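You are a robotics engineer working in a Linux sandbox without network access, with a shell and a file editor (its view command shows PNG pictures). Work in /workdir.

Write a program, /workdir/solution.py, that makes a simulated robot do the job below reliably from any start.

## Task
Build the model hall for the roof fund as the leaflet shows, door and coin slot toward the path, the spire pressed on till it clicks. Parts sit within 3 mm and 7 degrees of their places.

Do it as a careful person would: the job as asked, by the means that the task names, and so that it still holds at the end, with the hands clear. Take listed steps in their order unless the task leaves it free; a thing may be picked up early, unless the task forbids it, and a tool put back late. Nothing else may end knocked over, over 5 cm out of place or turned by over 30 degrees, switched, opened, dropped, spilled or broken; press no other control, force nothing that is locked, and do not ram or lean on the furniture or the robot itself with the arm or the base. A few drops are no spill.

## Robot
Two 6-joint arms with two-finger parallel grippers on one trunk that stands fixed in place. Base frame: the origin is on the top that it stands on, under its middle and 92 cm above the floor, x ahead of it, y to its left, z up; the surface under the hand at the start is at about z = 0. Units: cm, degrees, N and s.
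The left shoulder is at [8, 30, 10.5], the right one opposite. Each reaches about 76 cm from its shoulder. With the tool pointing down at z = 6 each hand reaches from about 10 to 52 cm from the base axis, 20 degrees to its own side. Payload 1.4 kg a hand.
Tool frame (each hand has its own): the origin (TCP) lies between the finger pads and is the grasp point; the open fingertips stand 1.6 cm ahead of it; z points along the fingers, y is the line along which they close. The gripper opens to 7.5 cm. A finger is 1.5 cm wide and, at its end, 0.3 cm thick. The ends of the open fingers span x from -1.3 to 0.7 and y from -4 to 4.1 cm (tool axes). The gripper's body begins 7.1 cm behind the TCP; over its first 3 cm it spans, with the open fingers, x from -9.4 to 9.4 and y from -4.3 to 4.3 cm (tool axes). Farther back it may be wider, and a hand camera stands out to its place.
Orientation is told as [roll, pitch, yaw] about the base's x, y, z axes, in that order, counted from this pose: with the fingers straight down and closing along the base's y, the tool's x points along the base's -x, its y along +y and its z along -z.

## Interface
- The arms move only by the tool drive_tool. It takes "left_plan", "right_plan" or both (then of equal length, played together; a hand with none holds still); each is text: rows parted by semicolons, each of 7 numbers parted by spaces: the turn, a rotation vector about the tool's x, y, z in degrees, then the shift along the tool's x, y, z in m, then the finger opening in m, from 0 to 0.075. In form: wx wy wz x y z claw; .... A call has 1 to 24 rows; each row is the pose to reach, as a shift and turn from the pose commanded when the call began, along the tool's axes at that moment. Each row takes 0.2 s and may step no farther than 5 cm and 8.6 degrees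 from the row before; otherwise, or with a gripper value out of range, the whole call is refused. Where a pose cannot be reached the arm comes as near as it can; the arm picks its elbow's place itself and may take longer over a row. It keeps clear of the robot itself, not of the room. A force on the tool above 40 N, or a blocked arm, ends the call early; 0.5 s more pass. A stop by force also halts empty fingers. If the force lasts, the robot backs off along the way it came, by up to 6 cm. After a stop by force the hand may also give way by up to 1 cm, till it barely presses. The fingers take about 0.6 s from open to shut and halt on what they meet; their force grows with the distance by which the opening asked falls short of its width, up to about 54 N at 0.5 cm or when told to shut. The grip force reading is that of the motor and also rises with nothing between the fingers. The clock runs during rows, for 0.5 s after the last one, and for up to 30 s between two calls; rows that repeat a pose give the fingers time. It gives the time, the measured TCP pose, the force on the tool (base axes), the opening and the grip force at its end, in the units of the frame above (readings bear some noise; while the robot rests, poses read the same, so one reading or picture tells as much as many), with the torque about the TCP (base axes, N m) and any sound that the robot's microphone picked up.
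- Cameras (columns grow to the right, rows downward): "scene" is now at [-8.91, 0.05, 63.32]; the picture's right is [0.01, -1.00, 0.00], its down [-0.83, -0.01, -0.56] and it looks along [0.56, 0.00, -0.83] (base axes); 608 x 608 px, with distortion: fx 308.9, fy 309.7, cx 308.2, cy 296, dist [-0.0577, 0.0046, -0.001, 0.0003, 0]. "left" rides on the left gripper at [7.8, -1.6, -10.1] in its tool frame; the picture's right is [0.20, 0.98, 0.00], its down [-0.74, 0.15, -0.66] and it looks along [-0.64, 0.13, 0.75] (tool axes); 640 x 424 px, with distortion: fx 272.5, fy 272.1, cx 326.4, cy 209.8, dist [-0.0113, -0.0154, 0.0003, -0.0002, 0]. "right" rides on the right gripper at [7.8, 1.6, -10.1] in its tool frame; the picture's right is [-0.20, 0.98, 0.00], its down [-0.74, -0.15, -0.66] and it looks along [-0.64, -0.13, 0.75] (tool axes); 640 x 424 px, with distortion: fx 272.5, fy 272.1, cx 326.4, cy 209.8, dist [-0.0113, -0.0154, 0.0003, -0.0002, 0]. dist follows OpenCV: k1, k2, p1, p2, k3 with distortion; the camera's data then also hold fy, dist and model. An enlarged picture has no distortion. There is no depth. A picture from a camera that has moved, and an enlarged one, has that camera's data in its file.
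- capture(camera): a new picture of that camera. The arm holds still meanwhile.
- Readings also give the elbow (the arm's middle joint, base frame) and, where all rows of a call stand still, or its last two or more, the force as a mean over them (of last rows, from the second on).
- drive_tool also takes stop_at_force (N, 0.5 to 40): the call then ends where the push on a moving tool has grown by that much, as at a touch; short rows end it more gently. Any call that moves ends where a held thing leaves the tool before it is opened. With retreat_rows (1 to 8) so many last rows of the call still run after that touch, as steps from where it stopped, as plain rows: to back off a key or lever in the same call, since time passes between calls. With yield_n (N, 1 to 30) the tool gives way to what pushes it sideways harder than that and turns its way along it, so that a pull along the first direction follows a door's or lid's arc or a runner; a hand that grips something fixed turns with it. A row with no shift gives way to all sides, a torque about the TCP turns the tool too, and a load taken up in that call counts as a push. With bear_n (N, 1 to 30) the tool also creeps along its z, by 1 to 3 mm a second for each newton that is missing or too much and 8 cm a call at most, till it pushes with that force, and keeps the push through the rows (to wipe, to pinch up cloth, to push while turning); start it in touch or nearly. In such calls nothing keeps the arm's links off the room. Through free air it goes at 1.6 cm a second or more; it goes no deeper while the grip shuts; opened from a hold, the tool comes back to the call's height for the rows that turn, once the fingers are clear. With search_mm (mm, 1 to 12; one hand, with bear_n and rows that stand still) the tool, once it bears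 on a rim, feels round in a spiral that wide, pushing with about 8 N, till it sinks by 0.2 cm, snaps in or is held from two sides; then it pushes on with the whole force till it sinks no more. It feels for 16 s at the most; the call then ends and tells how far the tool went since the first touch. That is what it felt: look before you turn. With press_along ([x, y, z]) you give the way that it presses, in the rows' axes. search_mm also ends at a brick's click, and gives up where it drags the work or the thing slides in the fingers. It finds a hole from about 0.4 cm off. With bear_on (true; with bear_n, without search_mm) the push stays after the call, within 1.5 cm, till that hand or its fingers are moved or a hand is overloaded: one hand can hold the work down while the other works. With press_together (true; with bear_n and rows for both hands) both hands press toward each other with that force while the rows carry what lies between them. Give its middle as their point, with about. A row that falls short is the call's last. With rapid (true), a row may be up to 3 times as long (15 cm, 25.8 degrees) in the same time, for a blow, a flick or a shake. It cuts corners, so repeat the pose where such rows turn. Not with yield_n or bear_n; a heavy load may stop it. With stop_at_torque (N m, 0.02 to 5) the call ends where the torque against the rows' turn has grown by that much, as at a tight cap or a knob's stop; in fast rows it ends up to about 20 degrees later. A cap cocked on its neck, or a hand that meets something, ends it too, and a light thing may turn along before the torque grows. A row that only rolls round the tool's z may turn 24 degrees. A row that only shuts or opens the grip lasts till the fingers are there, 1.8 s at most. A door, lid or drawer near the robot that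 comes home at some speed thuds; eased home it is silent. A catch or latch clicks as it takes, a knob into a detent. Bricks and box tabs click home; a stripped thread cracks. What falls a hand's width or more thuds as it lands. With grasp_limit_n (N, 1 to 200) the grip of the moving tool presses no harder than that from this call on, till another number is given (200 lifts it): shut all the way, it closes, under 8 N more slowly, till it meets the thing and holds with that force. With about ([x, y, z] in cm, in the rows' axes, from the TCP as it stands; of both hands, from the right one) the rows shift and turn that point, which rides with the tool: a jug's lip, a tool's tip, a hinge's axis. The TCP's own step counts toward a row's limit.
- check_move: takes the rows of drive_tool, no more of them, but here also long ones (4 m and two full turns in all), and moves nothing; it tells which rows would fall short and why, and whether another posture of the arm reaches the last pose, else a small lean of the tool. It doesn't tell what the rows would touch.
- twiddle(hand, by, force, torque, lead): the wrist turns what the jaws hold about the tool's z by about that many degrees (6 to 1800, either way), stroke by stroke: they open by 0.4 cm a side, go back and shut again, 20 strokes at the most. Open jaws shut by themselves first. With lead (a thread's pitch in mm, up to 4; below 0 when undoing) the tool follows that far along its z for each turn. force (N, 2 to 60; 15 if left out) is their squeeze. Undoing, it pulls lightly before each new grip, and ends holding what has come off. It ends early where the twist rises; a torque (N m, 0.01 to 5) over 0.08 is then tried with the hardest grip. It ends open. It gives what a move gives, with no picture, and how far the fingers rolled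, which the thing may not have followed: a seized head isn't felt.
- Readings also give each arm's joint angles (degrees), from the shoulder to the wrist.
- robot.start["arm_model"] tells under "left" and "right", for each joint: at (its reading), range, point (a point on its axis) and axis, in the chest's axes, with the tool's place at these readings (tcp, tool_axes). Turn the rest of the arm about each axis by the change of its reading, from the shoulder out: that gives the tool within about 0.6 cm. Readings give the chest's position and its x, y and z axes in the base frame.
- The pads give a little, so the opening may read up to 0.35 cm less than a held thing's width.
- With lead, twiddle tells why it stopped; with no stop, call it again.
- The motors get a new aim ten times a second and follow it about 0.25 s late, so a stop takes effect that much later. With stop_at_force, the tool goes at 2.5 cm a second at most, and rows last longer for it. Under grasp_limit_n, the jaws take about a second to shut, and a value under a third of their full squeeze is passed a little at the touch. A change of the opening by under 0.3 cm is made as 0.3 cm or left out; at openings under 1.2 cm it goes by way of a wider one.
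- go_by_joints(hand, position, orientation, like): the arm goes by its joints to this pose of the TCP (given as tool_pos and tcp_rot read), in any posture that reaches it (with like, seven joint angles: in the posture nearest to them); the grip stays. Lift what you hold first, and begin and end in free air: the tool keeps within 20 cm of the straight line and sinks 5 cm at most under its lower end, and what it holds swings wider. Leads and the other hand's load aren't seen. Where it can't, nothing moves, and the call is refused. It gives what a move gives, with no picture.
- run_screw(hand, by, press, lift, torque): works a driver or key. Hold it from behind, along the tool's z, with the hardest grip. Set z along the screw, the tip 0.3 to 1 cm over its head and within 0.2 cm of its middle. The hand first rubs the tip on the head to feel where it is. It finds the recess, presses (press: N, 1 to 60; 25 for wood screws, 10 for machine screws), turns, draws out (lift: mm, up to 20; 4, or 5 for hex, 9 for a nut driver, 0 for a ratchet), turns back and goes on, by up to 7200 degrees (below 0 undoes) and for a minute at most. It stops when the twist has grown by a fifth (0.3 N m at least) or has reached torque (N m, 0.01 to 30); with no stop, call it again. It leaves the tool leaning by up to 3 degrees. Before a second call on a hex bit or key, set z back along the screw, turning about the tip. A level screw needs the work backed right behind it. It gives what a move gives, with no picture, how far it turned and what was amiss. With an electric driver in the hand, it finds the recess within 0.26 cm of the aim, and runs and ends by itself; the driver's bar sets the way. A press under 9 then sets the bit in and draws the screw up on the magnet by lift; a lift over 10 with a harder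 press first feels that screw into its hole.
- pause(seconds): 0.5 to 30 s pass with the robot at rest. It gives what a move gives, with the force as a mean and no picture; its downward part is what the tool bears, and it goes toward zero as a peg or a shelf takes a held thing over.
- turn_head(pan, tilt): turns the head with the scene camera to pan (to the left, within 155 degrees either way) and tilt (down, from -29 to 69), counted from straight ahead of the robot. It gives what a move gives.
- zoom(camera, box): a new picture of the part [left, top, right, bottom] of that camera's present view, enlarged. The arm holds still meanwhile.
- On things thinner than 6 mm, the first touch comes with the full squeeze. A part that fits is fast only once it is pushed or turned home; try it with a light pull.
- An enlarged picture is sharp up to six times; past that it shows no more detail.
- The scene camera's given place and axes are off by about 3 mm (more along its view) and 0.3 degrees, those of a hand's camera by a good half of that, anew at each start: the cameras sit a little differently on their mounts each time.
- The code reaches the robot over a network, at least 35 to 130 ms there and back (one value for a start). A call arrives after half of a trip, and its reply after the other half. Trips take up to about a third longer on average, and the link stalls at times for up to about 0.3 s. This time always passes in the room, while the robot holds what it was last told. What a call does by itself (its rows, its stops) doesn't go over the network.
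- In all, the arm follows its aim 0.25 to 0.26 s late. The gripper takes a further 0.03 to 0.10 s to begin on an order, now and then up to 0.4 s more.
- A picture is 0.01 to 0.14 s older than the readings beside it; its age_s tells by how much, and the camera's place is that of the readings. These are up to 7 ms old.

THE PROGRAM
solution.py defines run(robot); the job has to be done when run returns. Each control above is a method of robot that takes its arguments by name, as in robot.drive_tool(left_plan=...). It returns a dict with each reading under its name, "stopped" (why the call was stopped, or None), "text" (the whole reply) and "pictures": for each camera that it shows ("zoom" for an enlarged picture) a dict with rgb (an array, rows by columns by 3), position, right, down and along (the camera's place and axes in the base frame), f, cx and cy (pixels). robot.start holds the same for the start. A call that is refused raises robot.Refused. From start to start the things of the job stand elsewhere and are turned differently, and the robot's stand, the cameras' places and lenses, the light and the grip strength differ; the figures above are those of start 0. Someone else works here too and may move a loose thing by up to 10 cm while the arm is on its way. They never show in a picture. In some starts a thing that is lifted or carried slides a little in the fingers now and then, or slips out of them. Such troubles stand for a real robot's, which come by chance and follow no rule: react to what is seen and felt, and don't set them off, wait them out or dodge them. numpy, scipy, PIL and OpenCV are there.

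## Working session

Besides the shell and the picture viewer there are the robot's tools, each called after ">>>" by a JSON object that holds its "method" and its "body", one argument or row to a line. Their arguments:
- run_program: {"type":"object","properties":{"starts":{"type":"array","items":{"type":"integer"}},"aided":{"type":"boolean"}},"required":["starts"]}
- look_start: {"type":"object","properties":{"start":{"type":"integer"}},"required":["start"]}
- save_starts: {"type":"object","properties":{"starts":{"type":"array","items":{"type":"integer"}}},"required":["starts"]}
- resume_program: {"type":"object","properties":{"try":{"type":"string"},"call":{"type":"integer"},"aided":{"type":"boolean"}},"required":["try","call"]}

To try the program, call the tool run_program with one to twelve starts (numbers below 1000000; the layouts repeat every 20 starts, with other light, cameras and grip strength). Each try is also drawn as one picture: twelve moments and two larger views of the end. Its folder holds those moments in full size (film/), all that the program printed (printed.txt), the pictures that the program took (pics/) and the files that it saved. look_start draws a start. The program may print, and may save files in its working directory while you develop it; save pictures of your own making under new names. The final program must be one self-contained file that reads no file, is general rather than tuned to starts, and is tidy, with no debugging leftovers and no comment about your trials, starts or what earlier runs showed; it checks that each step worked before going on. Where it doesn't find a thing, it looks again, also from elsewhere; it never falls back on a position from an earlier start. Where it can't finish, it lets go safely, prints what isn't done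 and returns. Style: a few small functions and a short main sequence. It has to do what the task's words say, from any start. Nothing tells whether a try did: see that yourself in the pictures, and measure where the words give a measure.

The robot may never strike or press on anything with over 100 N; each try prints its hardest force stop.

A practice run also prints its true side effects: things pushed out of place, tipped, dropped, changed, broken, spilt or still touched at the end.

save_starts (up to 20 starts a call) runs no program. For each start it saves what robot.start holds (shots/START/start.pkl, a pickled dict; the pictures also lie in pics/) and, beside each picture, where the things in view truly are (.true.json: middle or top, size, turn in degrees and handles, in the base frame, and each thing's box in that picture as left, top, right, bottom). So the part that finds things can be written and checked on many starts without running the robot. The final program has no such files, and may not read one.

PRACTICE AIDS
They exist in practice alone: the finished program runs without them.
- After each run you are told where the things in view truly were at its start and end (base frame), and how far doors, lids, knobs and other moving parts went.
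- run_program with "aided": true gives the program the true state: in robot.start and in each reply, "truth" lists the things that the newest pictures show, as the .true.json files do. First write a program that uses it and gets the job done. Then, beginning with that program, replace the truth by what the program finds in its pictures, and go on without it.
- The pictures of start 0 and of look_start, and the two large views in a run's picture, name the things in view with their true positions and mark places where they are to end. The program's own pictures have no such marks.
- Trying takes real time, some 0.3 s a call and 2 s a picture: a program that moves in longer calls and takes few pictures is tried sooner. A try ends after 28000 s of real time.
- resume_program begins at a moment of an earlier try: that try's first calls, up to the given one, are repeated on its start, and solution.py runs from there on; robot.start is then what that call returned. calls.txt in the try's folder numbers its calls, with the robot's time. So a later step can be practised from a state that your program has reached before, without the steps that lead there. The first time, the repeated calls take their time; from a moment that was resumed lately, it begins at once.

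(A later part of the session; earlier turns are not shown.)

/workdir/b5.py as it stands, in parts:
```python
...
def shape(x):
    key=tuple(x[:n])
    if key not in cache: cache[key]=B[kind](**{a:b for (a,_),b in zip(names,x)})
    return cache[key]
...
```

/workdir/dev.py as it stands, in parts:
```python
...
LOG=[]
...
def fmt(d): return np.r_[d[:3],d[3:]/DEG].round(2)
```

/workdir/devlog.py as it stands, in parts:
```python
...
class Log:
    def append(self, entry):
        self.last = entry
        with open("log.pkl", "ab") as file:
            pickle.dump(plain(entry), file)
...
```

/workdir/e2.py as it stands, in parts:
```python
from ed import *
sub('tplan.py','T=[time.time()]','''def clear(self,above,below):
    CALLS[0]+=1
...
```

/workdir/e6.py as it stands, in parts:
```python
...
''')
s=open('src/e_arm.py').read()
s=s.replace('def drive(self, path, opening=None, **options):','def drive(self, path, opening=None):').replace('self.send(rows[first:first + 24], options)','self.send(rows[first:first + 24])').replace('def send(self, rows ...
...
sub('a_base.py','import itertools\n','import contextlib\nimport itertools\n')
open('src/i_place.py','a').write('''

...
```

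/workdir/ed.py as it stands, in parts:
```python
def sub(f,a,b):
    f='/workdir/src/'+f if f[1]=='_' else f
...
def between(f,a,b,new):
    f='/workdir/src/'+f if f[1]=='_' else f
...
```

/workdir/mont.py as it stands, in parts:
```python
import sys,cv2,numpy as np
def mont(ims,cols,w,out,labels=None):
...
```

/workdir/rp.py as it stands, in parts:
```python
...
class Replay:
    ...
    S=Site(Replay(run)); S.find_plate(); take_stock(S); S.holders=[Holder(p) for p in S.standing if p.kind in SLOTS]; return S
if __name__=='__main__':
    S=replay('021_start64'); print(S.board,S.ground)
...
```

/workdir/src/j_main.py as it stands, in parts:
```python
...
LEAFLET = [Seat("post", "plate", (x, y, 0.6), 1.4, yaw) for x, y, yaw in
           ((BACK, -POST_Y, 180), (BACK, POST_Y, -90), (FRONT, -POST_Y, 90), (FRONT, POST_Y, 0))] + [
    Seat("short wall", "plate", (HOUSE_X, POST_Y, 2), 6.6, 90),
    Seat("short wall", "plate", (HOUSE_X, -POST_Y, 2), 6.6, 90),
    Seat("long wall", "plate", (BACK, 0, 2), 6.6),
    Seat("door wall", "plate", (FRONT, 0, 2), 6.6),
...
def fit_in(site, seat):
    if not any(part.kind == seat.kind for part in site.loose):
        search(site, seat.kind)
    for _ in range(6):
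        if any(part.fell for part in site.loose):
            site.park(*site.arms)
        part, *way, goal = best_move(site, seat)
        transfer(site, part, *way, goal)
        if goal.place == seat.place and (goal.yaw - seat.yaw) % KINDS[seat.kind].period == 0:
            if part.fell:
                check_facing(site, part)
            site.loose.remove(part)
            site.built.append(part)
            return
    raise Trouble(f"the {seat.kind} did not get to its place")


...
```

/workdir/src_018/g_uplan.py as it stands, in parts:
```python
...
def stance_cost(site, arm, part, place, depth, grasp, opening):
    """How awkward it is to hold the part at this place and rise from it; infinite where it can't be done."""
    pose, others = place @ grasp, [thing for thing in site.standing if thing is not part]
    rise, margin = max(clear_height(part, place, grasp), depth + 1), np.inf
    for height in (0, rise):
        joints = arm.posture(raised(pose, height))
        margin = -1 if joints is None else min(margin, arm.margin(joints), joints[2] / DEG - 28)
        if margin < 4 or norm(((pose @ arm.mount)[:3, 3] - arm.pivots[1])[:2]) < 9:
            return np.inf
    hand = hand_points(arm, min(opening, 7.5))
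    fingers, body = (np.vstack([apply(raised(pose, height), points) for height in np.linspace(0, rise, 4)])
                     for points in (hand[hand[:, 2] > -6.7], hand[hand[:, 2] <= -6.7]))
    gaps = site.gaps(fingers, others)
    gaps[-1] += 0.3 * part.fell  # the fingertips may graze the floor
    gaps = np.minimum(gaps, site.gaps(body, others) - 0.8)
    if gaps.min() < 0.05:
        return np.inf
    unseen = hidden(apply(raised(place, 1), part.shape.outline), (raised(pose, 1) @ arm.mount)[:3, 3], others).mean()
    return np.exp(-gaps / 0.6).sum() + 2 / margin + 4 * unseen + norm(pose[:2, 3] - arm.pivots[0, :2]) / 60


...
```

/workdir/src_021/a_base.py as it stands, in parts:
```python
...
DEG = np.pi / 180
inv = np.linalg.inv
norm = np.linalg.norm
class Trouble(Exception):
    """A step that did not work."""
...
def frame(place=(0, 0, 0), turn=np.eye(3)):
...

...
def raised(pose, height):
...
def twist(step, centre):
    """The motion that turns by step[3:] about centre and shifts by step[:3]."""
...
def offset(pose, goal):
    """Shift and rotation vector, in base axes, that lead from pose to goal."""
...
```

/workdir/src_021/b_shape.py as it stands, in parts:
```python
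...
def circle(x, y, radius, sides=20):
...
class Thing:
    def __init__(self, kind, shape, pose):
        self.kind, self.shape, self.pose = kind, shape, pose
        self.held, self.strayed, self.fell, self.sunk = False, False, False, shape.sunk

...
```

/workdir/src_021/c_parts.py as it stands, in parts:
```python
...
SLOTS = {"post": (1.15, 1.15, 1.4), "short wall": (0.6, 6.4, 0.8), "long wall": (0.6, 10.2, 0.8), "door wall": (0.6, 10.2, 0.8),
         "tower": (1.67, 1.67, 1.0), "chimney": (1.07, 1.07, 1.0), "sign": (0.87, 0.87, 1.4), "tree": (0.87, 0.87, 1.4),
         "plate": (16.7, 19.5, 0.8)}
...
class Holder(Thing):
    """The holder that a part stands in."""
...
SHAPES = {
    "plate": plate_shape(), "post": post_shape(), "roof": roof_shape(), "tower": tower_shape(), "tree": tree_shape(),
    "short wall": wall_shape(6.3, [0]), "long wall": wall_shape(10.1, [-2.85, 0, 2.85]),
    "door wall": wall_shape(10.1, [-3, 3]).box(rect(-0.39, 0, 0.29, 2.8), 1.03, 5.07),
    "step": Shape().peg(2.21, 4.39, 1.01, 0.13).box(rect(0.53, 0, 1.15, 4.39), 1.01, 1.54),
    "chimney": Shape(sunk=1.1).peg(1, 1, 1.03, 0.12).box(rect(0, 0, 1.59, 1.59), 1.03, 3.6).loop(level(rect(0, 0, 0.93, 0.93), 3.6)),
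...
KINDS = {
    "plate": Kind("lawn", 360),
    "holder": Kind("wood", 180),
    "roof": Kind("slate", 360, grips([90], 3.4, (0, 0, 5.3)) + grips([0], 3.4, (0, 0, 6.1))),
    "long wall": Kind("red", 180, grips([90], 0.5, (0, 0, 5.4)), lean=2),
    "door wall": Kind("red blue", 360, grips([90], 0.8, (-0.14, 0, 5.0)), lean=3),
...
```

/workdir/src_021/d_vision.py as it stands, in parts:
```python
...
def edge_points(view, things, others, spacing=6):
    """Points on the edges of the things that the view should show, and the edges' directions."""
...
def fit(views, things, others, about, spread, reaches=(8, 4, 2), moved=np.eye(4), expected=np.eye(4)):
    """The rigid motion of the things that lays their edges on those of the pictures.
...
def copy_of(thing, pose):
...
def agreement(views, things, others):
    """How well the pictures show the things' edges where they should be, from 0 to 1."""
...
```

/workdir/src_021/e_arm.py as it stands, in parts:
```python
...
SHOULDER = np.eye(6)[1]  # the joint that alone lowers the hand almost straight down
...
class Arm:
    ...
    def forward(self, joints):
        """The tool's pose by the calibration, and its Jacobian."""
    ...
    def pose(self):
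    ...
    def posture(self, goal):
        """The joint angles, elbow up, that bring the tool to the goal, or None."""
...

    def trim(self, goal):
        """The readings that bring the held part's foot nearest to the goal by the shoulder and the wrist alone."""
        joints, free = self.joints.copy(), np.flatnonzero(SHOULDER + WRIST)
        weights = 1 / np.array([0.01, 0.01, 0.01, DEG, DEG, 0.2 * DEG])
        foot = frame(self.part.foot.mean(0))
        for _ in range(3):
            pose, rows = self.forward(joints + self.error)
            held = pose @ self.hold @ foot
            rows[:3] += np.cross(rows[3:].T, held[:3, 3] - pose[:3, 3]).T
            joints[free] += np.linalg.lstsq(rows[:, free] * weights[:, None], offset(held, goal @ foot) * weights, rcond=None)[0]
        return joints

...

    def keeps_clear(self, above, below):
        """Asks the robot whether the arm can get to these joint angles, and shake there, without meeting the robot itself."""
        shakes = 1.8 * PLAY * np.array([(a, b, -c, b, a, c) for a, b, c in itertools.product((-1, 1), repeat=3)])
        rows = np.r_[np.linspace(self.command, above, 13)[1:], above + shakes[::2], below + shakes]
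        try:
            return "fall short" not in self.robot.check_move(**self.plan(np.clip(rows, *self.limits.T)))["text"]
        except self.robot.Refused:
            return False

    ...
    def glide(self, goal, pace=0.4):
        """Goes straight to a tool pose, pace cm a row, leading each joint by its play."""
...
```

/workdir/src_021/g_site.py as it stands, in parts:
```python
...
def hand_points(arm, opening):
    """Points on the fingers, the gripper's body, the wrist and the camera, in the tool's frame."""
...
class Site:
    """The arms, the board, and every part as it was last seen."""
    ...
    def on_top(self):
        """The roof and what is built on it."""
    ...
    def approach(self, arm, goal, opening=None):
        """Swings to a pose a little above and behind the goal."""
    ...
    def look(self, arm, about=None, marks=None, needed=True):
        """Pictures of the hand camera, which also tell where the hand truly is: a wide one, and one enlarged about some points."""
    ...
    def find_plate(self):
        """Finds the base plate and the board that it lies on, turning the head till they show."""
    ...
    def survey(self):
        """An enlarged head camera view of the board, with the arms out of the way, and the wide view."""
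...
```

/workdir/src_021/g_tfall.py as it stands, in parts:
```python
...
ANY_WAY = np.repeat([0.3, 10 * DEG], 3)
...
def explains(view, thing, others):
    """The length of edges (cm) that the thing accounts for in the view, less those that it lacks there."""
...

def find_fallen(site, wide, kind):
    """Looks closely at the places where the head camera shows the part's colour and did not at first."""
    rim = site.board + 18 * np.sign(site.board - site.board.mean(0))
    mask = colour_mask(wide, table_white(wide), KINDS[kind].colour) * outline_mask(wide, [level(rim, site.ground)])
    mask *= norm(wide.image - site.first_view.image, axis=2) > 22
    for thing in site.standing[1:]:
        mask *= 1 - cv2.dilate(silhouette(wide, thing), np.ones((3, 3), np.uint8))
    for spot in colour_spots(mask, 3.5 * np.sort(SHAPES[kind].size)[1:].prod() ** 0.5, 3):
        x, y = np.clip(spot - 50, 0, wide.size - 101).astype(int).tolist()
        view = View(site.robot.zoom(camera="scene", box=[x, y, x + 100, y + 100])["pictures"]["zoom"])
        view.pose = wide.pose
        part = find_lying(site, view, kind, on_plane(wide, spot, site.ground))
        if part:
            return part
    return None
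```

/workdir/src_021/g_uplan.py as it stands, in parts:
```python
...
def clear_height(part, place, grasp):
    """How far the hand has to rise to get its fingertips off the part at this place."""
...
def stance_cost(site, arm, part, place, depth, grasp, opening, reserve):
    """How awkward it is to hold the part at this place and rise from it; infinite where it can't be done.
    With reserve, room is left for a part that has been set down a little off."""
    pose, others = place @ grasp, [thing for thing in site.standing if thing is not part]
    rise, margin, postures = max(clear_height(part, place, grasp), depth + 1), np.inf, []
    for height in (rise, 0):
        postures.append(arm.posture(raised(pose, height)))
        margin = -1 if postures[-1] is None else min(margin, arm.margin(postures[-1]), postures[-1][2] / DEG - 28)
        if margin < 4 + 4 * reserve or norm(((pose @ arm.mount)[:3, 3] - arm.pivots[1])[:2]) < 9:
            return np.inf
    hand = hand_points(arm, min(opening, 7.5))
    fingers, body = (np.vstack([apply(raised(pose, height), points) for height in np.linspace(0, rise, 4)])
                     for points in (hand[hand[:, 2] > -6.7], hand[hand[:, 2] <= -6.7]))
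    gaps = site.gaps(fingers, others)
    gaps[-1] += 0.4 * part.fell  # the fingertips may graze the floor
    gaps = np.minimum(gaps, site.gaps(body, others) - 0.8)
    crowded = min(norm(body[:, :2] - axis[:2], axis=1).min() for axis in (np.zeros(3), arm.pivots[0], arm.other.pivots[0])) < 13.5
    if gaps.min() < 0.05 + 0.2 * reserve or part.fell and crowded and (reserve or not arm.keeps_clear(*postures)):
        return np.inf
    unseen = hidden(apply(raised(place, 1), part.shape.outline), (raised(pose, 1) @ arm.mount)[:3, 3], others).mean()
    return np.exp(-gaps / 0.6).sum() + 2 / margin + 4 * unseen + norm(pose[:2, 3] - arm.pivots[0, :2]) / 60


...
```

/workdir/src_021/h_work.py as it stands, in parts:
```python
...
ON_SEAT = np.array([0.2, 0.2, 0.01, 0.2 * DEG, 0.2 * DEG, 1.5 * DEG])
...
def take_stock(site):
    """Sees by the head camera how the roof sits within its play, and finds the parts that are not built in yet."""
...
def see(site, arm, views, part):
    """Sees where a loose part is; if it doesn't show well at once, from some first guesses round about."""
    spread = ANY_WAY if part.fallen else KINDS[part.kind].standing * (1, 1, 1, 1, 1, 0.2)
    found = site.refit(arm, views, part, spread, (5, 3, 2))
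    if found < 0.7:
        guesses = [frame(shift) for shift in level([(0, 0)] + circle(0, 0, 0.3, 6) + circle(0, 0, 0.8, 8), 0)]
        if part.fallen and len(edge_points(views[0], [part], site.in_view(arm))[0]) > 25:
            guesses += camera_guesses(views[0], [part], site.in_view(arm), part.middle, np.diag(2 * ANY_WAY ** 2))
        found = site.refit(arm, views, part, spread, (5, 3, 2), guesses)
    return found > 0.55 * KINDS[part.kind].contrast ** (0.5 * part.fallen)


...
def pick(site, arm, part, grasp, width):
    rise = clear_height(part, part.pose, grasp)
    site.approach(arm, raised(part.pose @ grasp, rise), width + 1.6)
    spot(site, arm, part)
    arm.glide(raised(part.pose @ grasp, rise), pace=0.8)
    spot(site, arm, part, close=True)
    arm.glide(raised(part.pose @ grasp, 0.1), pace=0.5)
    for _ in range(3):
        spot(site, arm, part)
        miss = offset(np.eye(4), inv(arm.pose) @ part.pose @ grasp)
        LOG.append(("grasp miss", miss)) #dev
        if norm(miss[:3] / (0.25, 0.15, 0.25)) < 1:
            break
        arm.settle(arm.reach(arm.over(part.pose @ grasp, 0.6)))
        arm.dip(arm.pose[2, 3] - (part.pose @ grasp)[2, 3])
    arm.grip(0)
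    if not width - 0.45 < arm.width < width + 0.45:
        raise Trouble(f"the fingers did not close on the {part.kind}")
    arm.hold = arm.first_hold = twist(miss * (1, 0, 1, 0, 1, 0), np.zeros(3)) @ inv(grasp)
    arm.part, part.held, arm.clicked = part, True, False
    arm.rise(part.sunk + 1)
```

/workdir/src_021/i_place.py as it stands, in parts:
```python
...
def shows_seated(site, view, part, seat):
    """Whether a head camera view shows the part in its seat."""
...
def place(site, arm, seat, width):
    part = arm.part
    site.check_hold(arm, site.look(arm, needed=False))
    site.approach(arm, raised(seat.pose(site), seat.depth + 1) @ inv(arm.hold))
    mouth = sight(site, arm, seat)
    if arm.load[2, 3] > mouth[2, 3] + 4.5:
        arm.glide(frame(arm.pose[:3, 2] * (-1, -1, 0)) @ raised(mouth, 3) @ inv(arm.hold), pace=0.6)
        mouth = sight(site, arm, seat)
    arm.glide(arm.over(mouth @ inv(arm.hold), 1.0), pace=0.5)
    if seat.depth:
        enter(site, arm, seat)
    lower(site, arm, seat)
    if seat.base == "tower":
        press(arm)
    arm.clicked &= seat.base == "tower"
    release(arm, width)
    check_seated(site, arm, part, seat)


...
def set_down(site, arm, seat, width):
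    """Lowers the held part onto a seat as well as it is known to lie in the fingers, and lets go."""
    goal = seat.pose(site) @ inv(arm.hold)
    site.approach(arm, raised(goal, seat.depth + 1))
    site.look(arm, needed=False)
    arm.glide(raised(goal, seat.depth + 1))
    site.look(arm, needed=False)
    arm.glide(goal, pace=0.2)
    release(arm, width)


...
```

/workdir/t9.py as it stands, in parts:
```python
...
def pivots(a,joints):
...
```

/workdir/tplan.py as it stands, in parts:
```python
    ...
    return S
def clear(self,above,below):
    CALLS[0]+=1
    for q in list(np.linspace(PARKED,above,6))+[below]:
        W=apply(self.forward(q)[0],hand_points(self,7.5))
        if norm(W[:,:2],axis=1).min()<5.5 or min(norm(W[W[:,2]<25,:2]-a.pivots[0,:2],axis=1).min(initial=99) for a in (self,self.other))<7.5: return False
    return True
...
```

View /workdir/pics/m2.png

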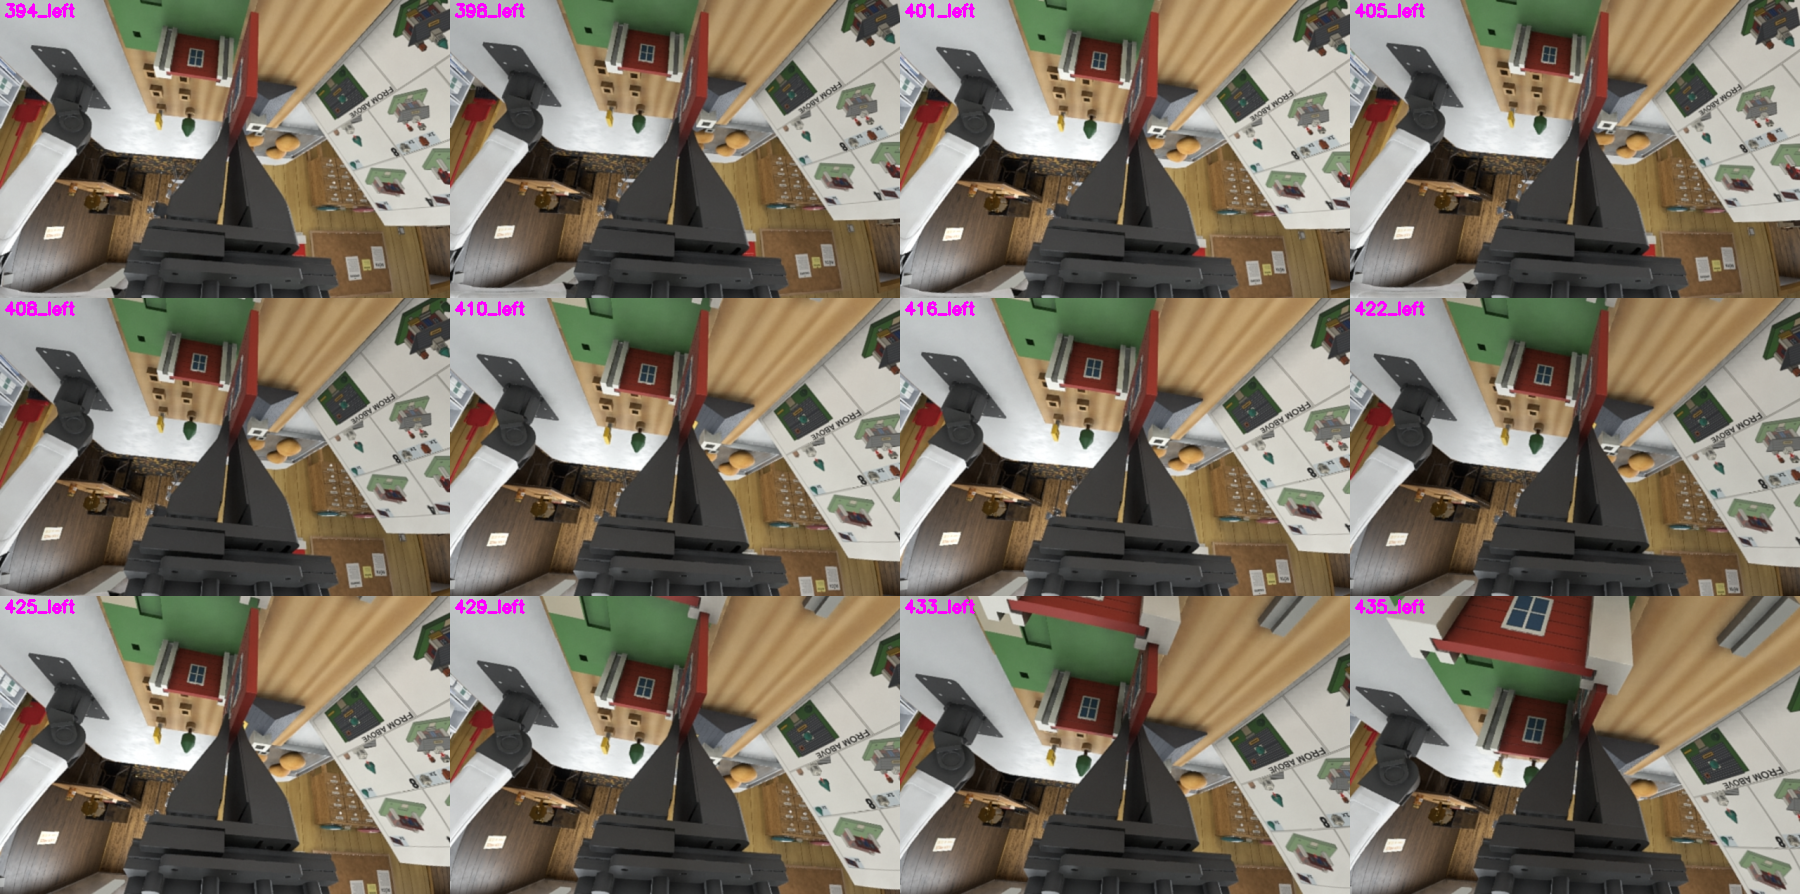

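```bash
cd /workdir; export OMP_NUM_THREADS=1 OPENBLAS_NUM_THREADS=1; python3 - <<'E'
from ed import *
sub('src/e_arm.py','''    def trim(self, goal):''','''    def above(self, goal, height):
        """The pose so high over the goal: straight up as far as the arm reaches, and the rest of the way by the shoulder."""
        for share in (1, 0.6, 0.3, 0):
            joints = self.posture(raised(goal, height * share))
            if joints is not None and self.margin(joints) > 2 * (share > 0):
                return self.forward(joints + SHOULDER * height * (1 - share) / self.forward(joints)[1][2, 1])[0]
        raise Trouble("a pose is out of reach")

    def trim(self, goal):''')
sub('src/h_work.py','site.approach(arm, raised(part.pose @ grasp, rise), width + 1.6)','site.approach(arm, arm.above(part.pose @ grasp, rise), width + 1.6)')
sub('src/h_work.py','arm.glide(raised(part.pose @ grasp, rise), pace=0.8)','arm.glide(arm.above(part.pose @ grasp, rise), pace=0.8)')
sub('src/i_place.py','site.approach(arm, raised(seat.pose(site), seat.depth + 1) @ inv(arm.hold))','site.approach(arm, arm.above(raised(seat.pose(site), seat.depth) @ inv(arm.hold), 1))')
sub('src/i_place.py','arm.glide(frame(arm.pose[:3, 2] * (-1, -1, 0)) @ raised(mouth, 3) @ inv(arm.hold), pace=0.6)','arm.glide(arm.above(frame(arm.pose[:3, 2] * (-1, -1, 0)) @ mouth @ inv(arm.hold), 3), pace=0.6)')
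sub('src/i_place.py','''    site.approach(arm, raised(goal, seat.depth + 1))
    site.look(arm, needed=False)
    arm.glide(raised(goal, seat.depth + 1))
''','''    site.approach(arm, arm.above(goal, seat.depth + 1))
    site.look(arm, needed=False)
    arm.glide(arm.above(goal, seat.depth + 1))
''')
between('src/g_uplan.py','    rise, margin, postures = max(','    hand = hand_points(arm, min(opening','''    rise, margin = max(clear_height(part, place, grasp), depth + 1), np.inf
    for height in (depth, 0, rise):
        joints = arm.posture(raised(pose, height))
        margin = 0 if joints is None else min(margin, arm.margin(joints), joints[2] / DEG - 28)
        if height < rise and margin < 3 + 5 * reserve or norm(((pose @ arm.mount)[:3, 3] - arm.pivots[1])[:2]) < 9:
            return np.inf
''')
sub('src/g_uplan.py','not arm.keeps_clear(*postures)','not arm.keeps_clear(pose, rise)')
sub('src/g_uplan.py','+ 2 / margin +','+ 3 / max(margin, 0.7) +')
sub('src/e_arm.py','''    def keeps_clear(self, above, below):
        """Asks the robot whether the arm can get to these joint angles, and shake there, without meeting the robot itself."""
''','''    def keeps_clear(self, goal, height):
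        """Asks the robot whether the arm can come down to the goal, and shake there, without meeting the robot itself."""
        above, below = self.posture(self.above(goal, height)), self.posture(goal)
''')
sub('tplan.py','''def clear(self,above,below):
''','''def clear(self,goal,height):
    above,below=self.posture(self.above(goal,height)),self.posture(goal)
''')
E
cat ed.py; sed -n '/^def stance_cost/,/^class Ways/p' src/g_uplan.py; for s in 52 53 57 54; do echo $s $(ls runs/021_start$s/pics | grep scene.png | cut -c1-3); done
```

```text
def sub(f,a,b):
    f='/workdir/src/'+f if f[1]=='_' else f
    s=open(f).read(); assert s.count(a)==1,(f,a,s.count(a)); open(f,'w').write(s.replace(a,b))
def between(f,a,b,new):
    f='/workdir/src/'+f if f[1]=='_' else f
    s=open(f).read(); i=s.index(a); j=s.index(b,i) if b else len(s); open(f,'w').write(s[:i]+new+s[j:])
def stance_cost(site, arm, part, place, depth, grasp, opening, reserve):
    """How awkward it is to hold the part at this place and rise from it; infinite where it can't be done.
    With reserve, room is left for a part that has been set down a little off."""
    pose, others = place @ grasp, [thing for thing in site.standing if thing is not part]
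    rise, margin = max(clear_height(part, place, grasp), depth + 1), np.inf
    for height in (depth, 0, rise):
        joints = arm.posture(raised(pose, height))
        margin = 0 if joints is None else min(margin, arm.margin(joints), joints[2] / DEG - 28)
        if height < rise and margin < 3 + 5 * reserve or norm(((pose @ arm.mount)[:3, 3] - arm.pivots[1])[:2]) < 9:
            return np.inf
    hand = hand_points(arm, min(opening, 7.5))
    fingers, body = (np.vstack([apply(raised(pose, height), points) for height in np.linspace(0, rise, 4)])
                     for points in (hand[hand[:, 2] > -6.7], hand[hand[:, 2] <= -6.7]))
    gaps = site.gaps(fingers, others)
    gaps[-1] += 0.4 * part.fell  # the fingertips may graze the floor
    gaps = np.minimum(gaps, site.gaps(body, others) - 0.8)
    crowded = min(norm(body[:, :2] - axis[:2], axis=1).min() for axis in (np.zeros(3), arm.pivots[0], arm.other.pivots[0])) < 13.5
    if gaps.min() < 0.05 + 0.2 * reserve or part.fell and crowded and (reserve or not arm.keeps_clear(pose, rise)):
        return np.inf
    unseen = hidden(apply(raised(place, 1), part.shape.outline), (raised(pose, 1) @ arm.mount)[:3, 3], others).mean()
    return np.exp(-gaps / 0.6).sum() + 3 / max(margin, 0.7) + 4 * unseen + norm(pose[:2, 3] - arm.pivots[0, :2]) / 60


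class Ways:
52 000 007 011 595 695 707 763 932
53 000 007 011 556 644 656 704 788
57 000 007 011 668 761 773 823 921
54 000 007 011 594 687 740 832
```

```bash
cd /workdir; python3 - <<'E'
import cv2,glob
from mont import mont
ims=[];lab=[]
for s,a,b in ((52,695,716),(53,644,665),(57,761,782)):
    F=[f for f in sorted(glob.glob(f'runs/021_start{s}/pics/*.png')) if a<int(f.split('/')[-1][:3])<b and ('left' in f or 'right' in f)][:3]
    ims+=[cv2.imread(f) for f in F]; lab+=[f'{s} '+f.split('/')[-1] for f in F]
mont(ims,3,600,'pics/m2.png',lab)
E
```

```text
(no output)
```

View /workdir/pics/m2.png

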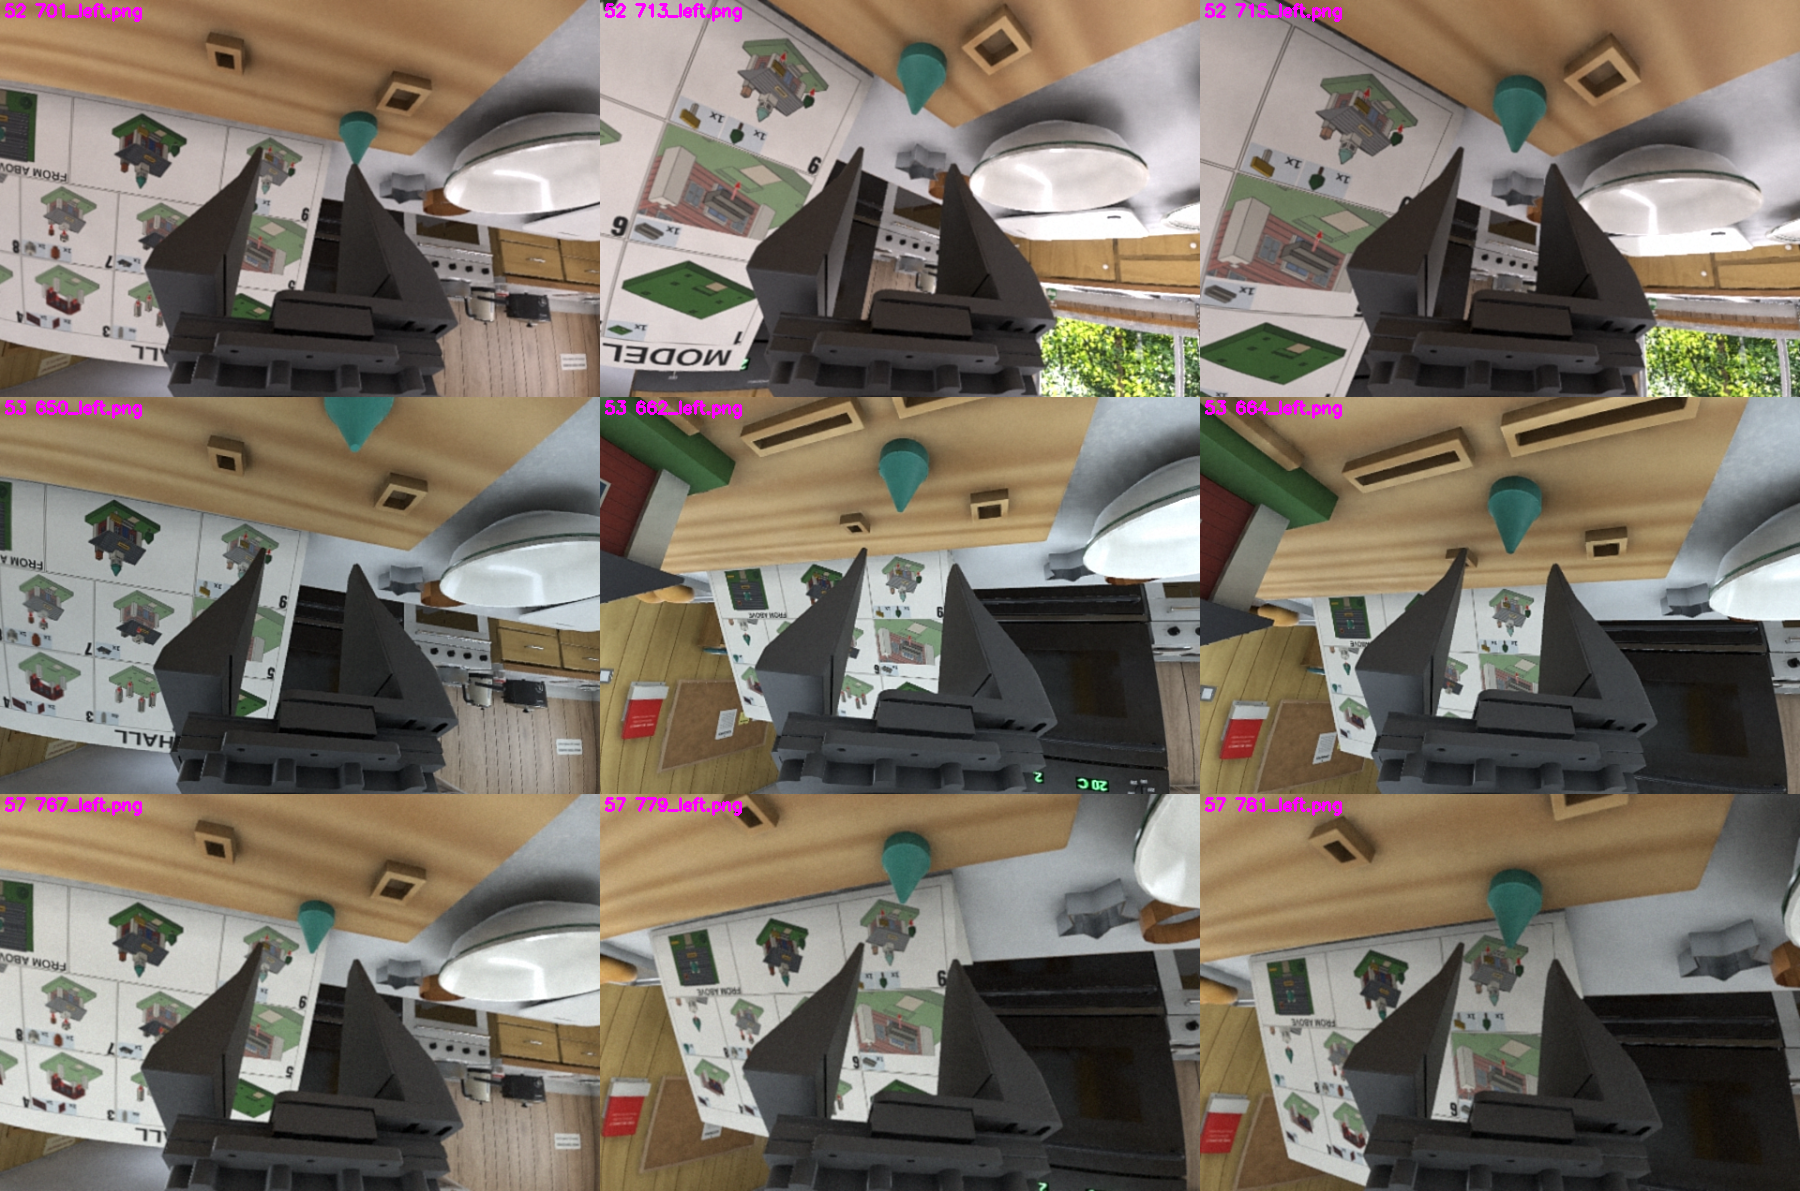

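```bash
cd /workdir; export OMP_NUM_THREADS=1 OPENBLAS_NUM_THREADS=1; python3 - <<'E'
from ed import *
sub('src/b_shape.py','self.held, self.strayed, self.fell, self.sunk = False, False, False, shape.sunk','self.held, self.strayed, self.fell, self.sunk, self.seat = False, False, False, shape.sunk, None')
sub('src/g_tfall.py','def find_fallen(site, wide, kind):','''def find_askew(site, view, part):
    """The part as it has been lifted and tipped in its seat, or None."""
    home, others = part.seat.pose(site), [thing for thing in site.standing if thing is not part]
    tips = [(0, 0, 0)] + [(x, y, lift) for lift, angle in ((0.4, 7), (0.6, 16), (0.8, 28)) for x, y in circle(0, 0, angle * DEG, 8)]
    guesses = [copy_of(part, home @ twist(np.array([0, 0, lift, x, y, 0]), np.array([0, 0, part.seat.depth - lift]))) for x, y, lift in tips]
    for guess in guesses:
        guess.pose = fit([view], [guess], others, guess.pose, ANY_WAY / 2, (5, 3, 2))[0] @ guess.pose
    best = max(guesses, key=lambda guess: explains(view, guess, others))
    best.fell, best.sunk = True, 0
    return best if agreement([view], [best], others) > 0.6 * KINDS[part.kind].contrast ** 0.5 else None


def find_fallen(site, wide, kind):''')
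sub('src/h_work.py','''    spread = ANY_WAY if part.fallen else''','''    spread = ANY_WAY if part.fallen or part.fell and not part.sunk else''')
sub('src/j_main.py','''            site.built.append(part)
''','''            site.built.append(part)
            part.seat = seat
''')
E
cat > t25.py <<'E'
from rp import *
import dev
def end_state(run):
    S=Site(Replay(run)); S.find_plate(); take_stock(S); S.holders=[Holder(p) for p in S.standing if p.kind in SLOTS]; S.loose=[]
    for seat in LEAFLET:
        p=Thing(seat.kind,SHAPES[seat.kind],seat.pose(S)); p.seat=seat; S.built.append(p)
    S.robot.todo=S.robot.todo[-1:]; view=S.survey()[0]
    m,f=fit([view], S.on_top, S.standing, S.on_top[0].pose, ON_SEAT, (5, 3, 2))
    for t in S.on_top: t.pose=m@t.pose
    return S,view
if __name__=='__main__':
  for s in sys.argv[1:]:
    S,view=end_state('021_start'+s); out=[]
    for p in S.built[1:]:
        n=len(edge_points(view,[p],S.built)[0])
        if n>20 and p.kind not in('post','roof'):
            ok=shows_seated(S,view,p,p.seat); out.append('%s n%d %.2f %.2f%s'%(p.kind[:5],n,LOG[-1][1],norm(LOG[-1][2][:3]),'' if ok else ' NO'))
            if p.kind in('chimney','sign','tree'):
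                b=find_askew(S,view,p); d=b and offset(p.pose,b.pose); out.append('[None]' if b is None else '[%.2f %.0f]'%(norm(b.middle-p.middle),norm(d[3:5])/DEG))
                if not ok and b: print(b.middle-p.middle,fmt(d)); pickle.dump((b.pose,S.plate.pose),open('askew.pkl','wb'))
    print(s,' '.join(out),flush=True)
E
python3 t25.py 63 69 52 54 56 58 > o1.txt 2>&1 & python3 t25.py 61 71 53 55 57 > o2.txt 2>&1; wait; cat o1.txt o2.txt | cut -c1-260
```

```text
[0.016 0.42  0.558] [  0.03  -0.09   0.63 -16.37  -0.28   0.41]
63 door  n55 0.92 0.10 step n82 0.93 0.04 chimn n52 0.17 0.13 NO [0.70 16] tower n98 0.84 0.02 spire n88 0.83 0.08 sign n68 0.92 0.01 [0.01 0] tree n31 0.58 0.02 [0.02 0]
69 door  n43 0.86 0.02 step n80 0.91 0.05 chimn n50 0.89 0.01 [0.01 0] tower n97 0.81 0.02 spire n83 0.78 0.06 sign n63 0.92 0.01 [0.34 1] tree n30 0.50 0.05 [None]
52 door  n54 0.92 0.02 step n83 0.93 0.04 chimn n50 0.91 0.01 [0.02 0] tower n98 0.78 0.06 spire n88 0.81 0.12 sign n70 0.93 0.01 [0.34 1] tree n32 0.54 0.03 [None]
54 door  n54 0.89 0.03 step n82 0.94 0.03 chimn n48 0.91 0.04 [0.04 0] tower n98 0.83 0.05 spire n87 0.81 0.09 sign n66 0.93 0.02 [0.35 2] tree n33 0.53 0.03 [None]
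56 door  n54 0.92 0.07 step n82 0.93 0.02 chimn n49 0.91 0.02 [0.02 0] tower n98 0.73 0.03 spire n87 0.81 0.09 sign n68 0.93 0.03 [0.34 1] tree n33 0.47 0.03 [None]
58 door  n55 0.92 0.06 step n82 0.93 0.03 chimn n47 0.91 0.03 [0.02 1] tower n98 0.86 0.04 spire n87 0.81 0.07 sign n68 0.93 0.03 [0.04 1] tree n33 0.50 0.05 [None]
61 door  n53 0.91 0.03 step n82 0.93 0.04 chimn n52 0.91 0.04 [0.03 0] tower n98 0.85 0.05 spire n87 0.82 0.11 sign n68 0.89 0.02 [0.02 0] tree n30 0.60 0.02 [0.03 0]
71 door  n42 0.87 0.05 step n77 0.90 0.05 chimn n47 0.90 0.04 [0.03 0] tower n101 0.83 0.02 spire n84 0.81 0.06 sign n60 0.89 0.04 [0.36 3] tree n30 0.60 0.04 [0.03 0]
53 door  n53 0.92 0.05 step n84 0.93 0.06 chimn n51 0.92 0.03 [0.03 0] tower n98 0.87 0.06 spire n88 0.81 0.11 sign n71 0.93 0.03 [0.05 0] tree n33 0.58 0.03 [None]
55 door  n54 0.89 0.06 step n82 0.93 0.05 chimn n50 0.91 0.02 [0.03 0] tower n98 0.73 0.04 spire n87 0.81 0.11 sign n66 0.93 0.04 [0.05 0] tree n33 0.55 0.03 [None]
57 door  n58 0.89 0.04 step n82 0.93 0.03 chimn n50 0.91 0.04 [0.04 0] tower n98 0.84 0.06 spire n87 0.81 0.11 sign n66 0.93 0.01 [0.34 1] tree n33 0.55 0.03 [None]
```

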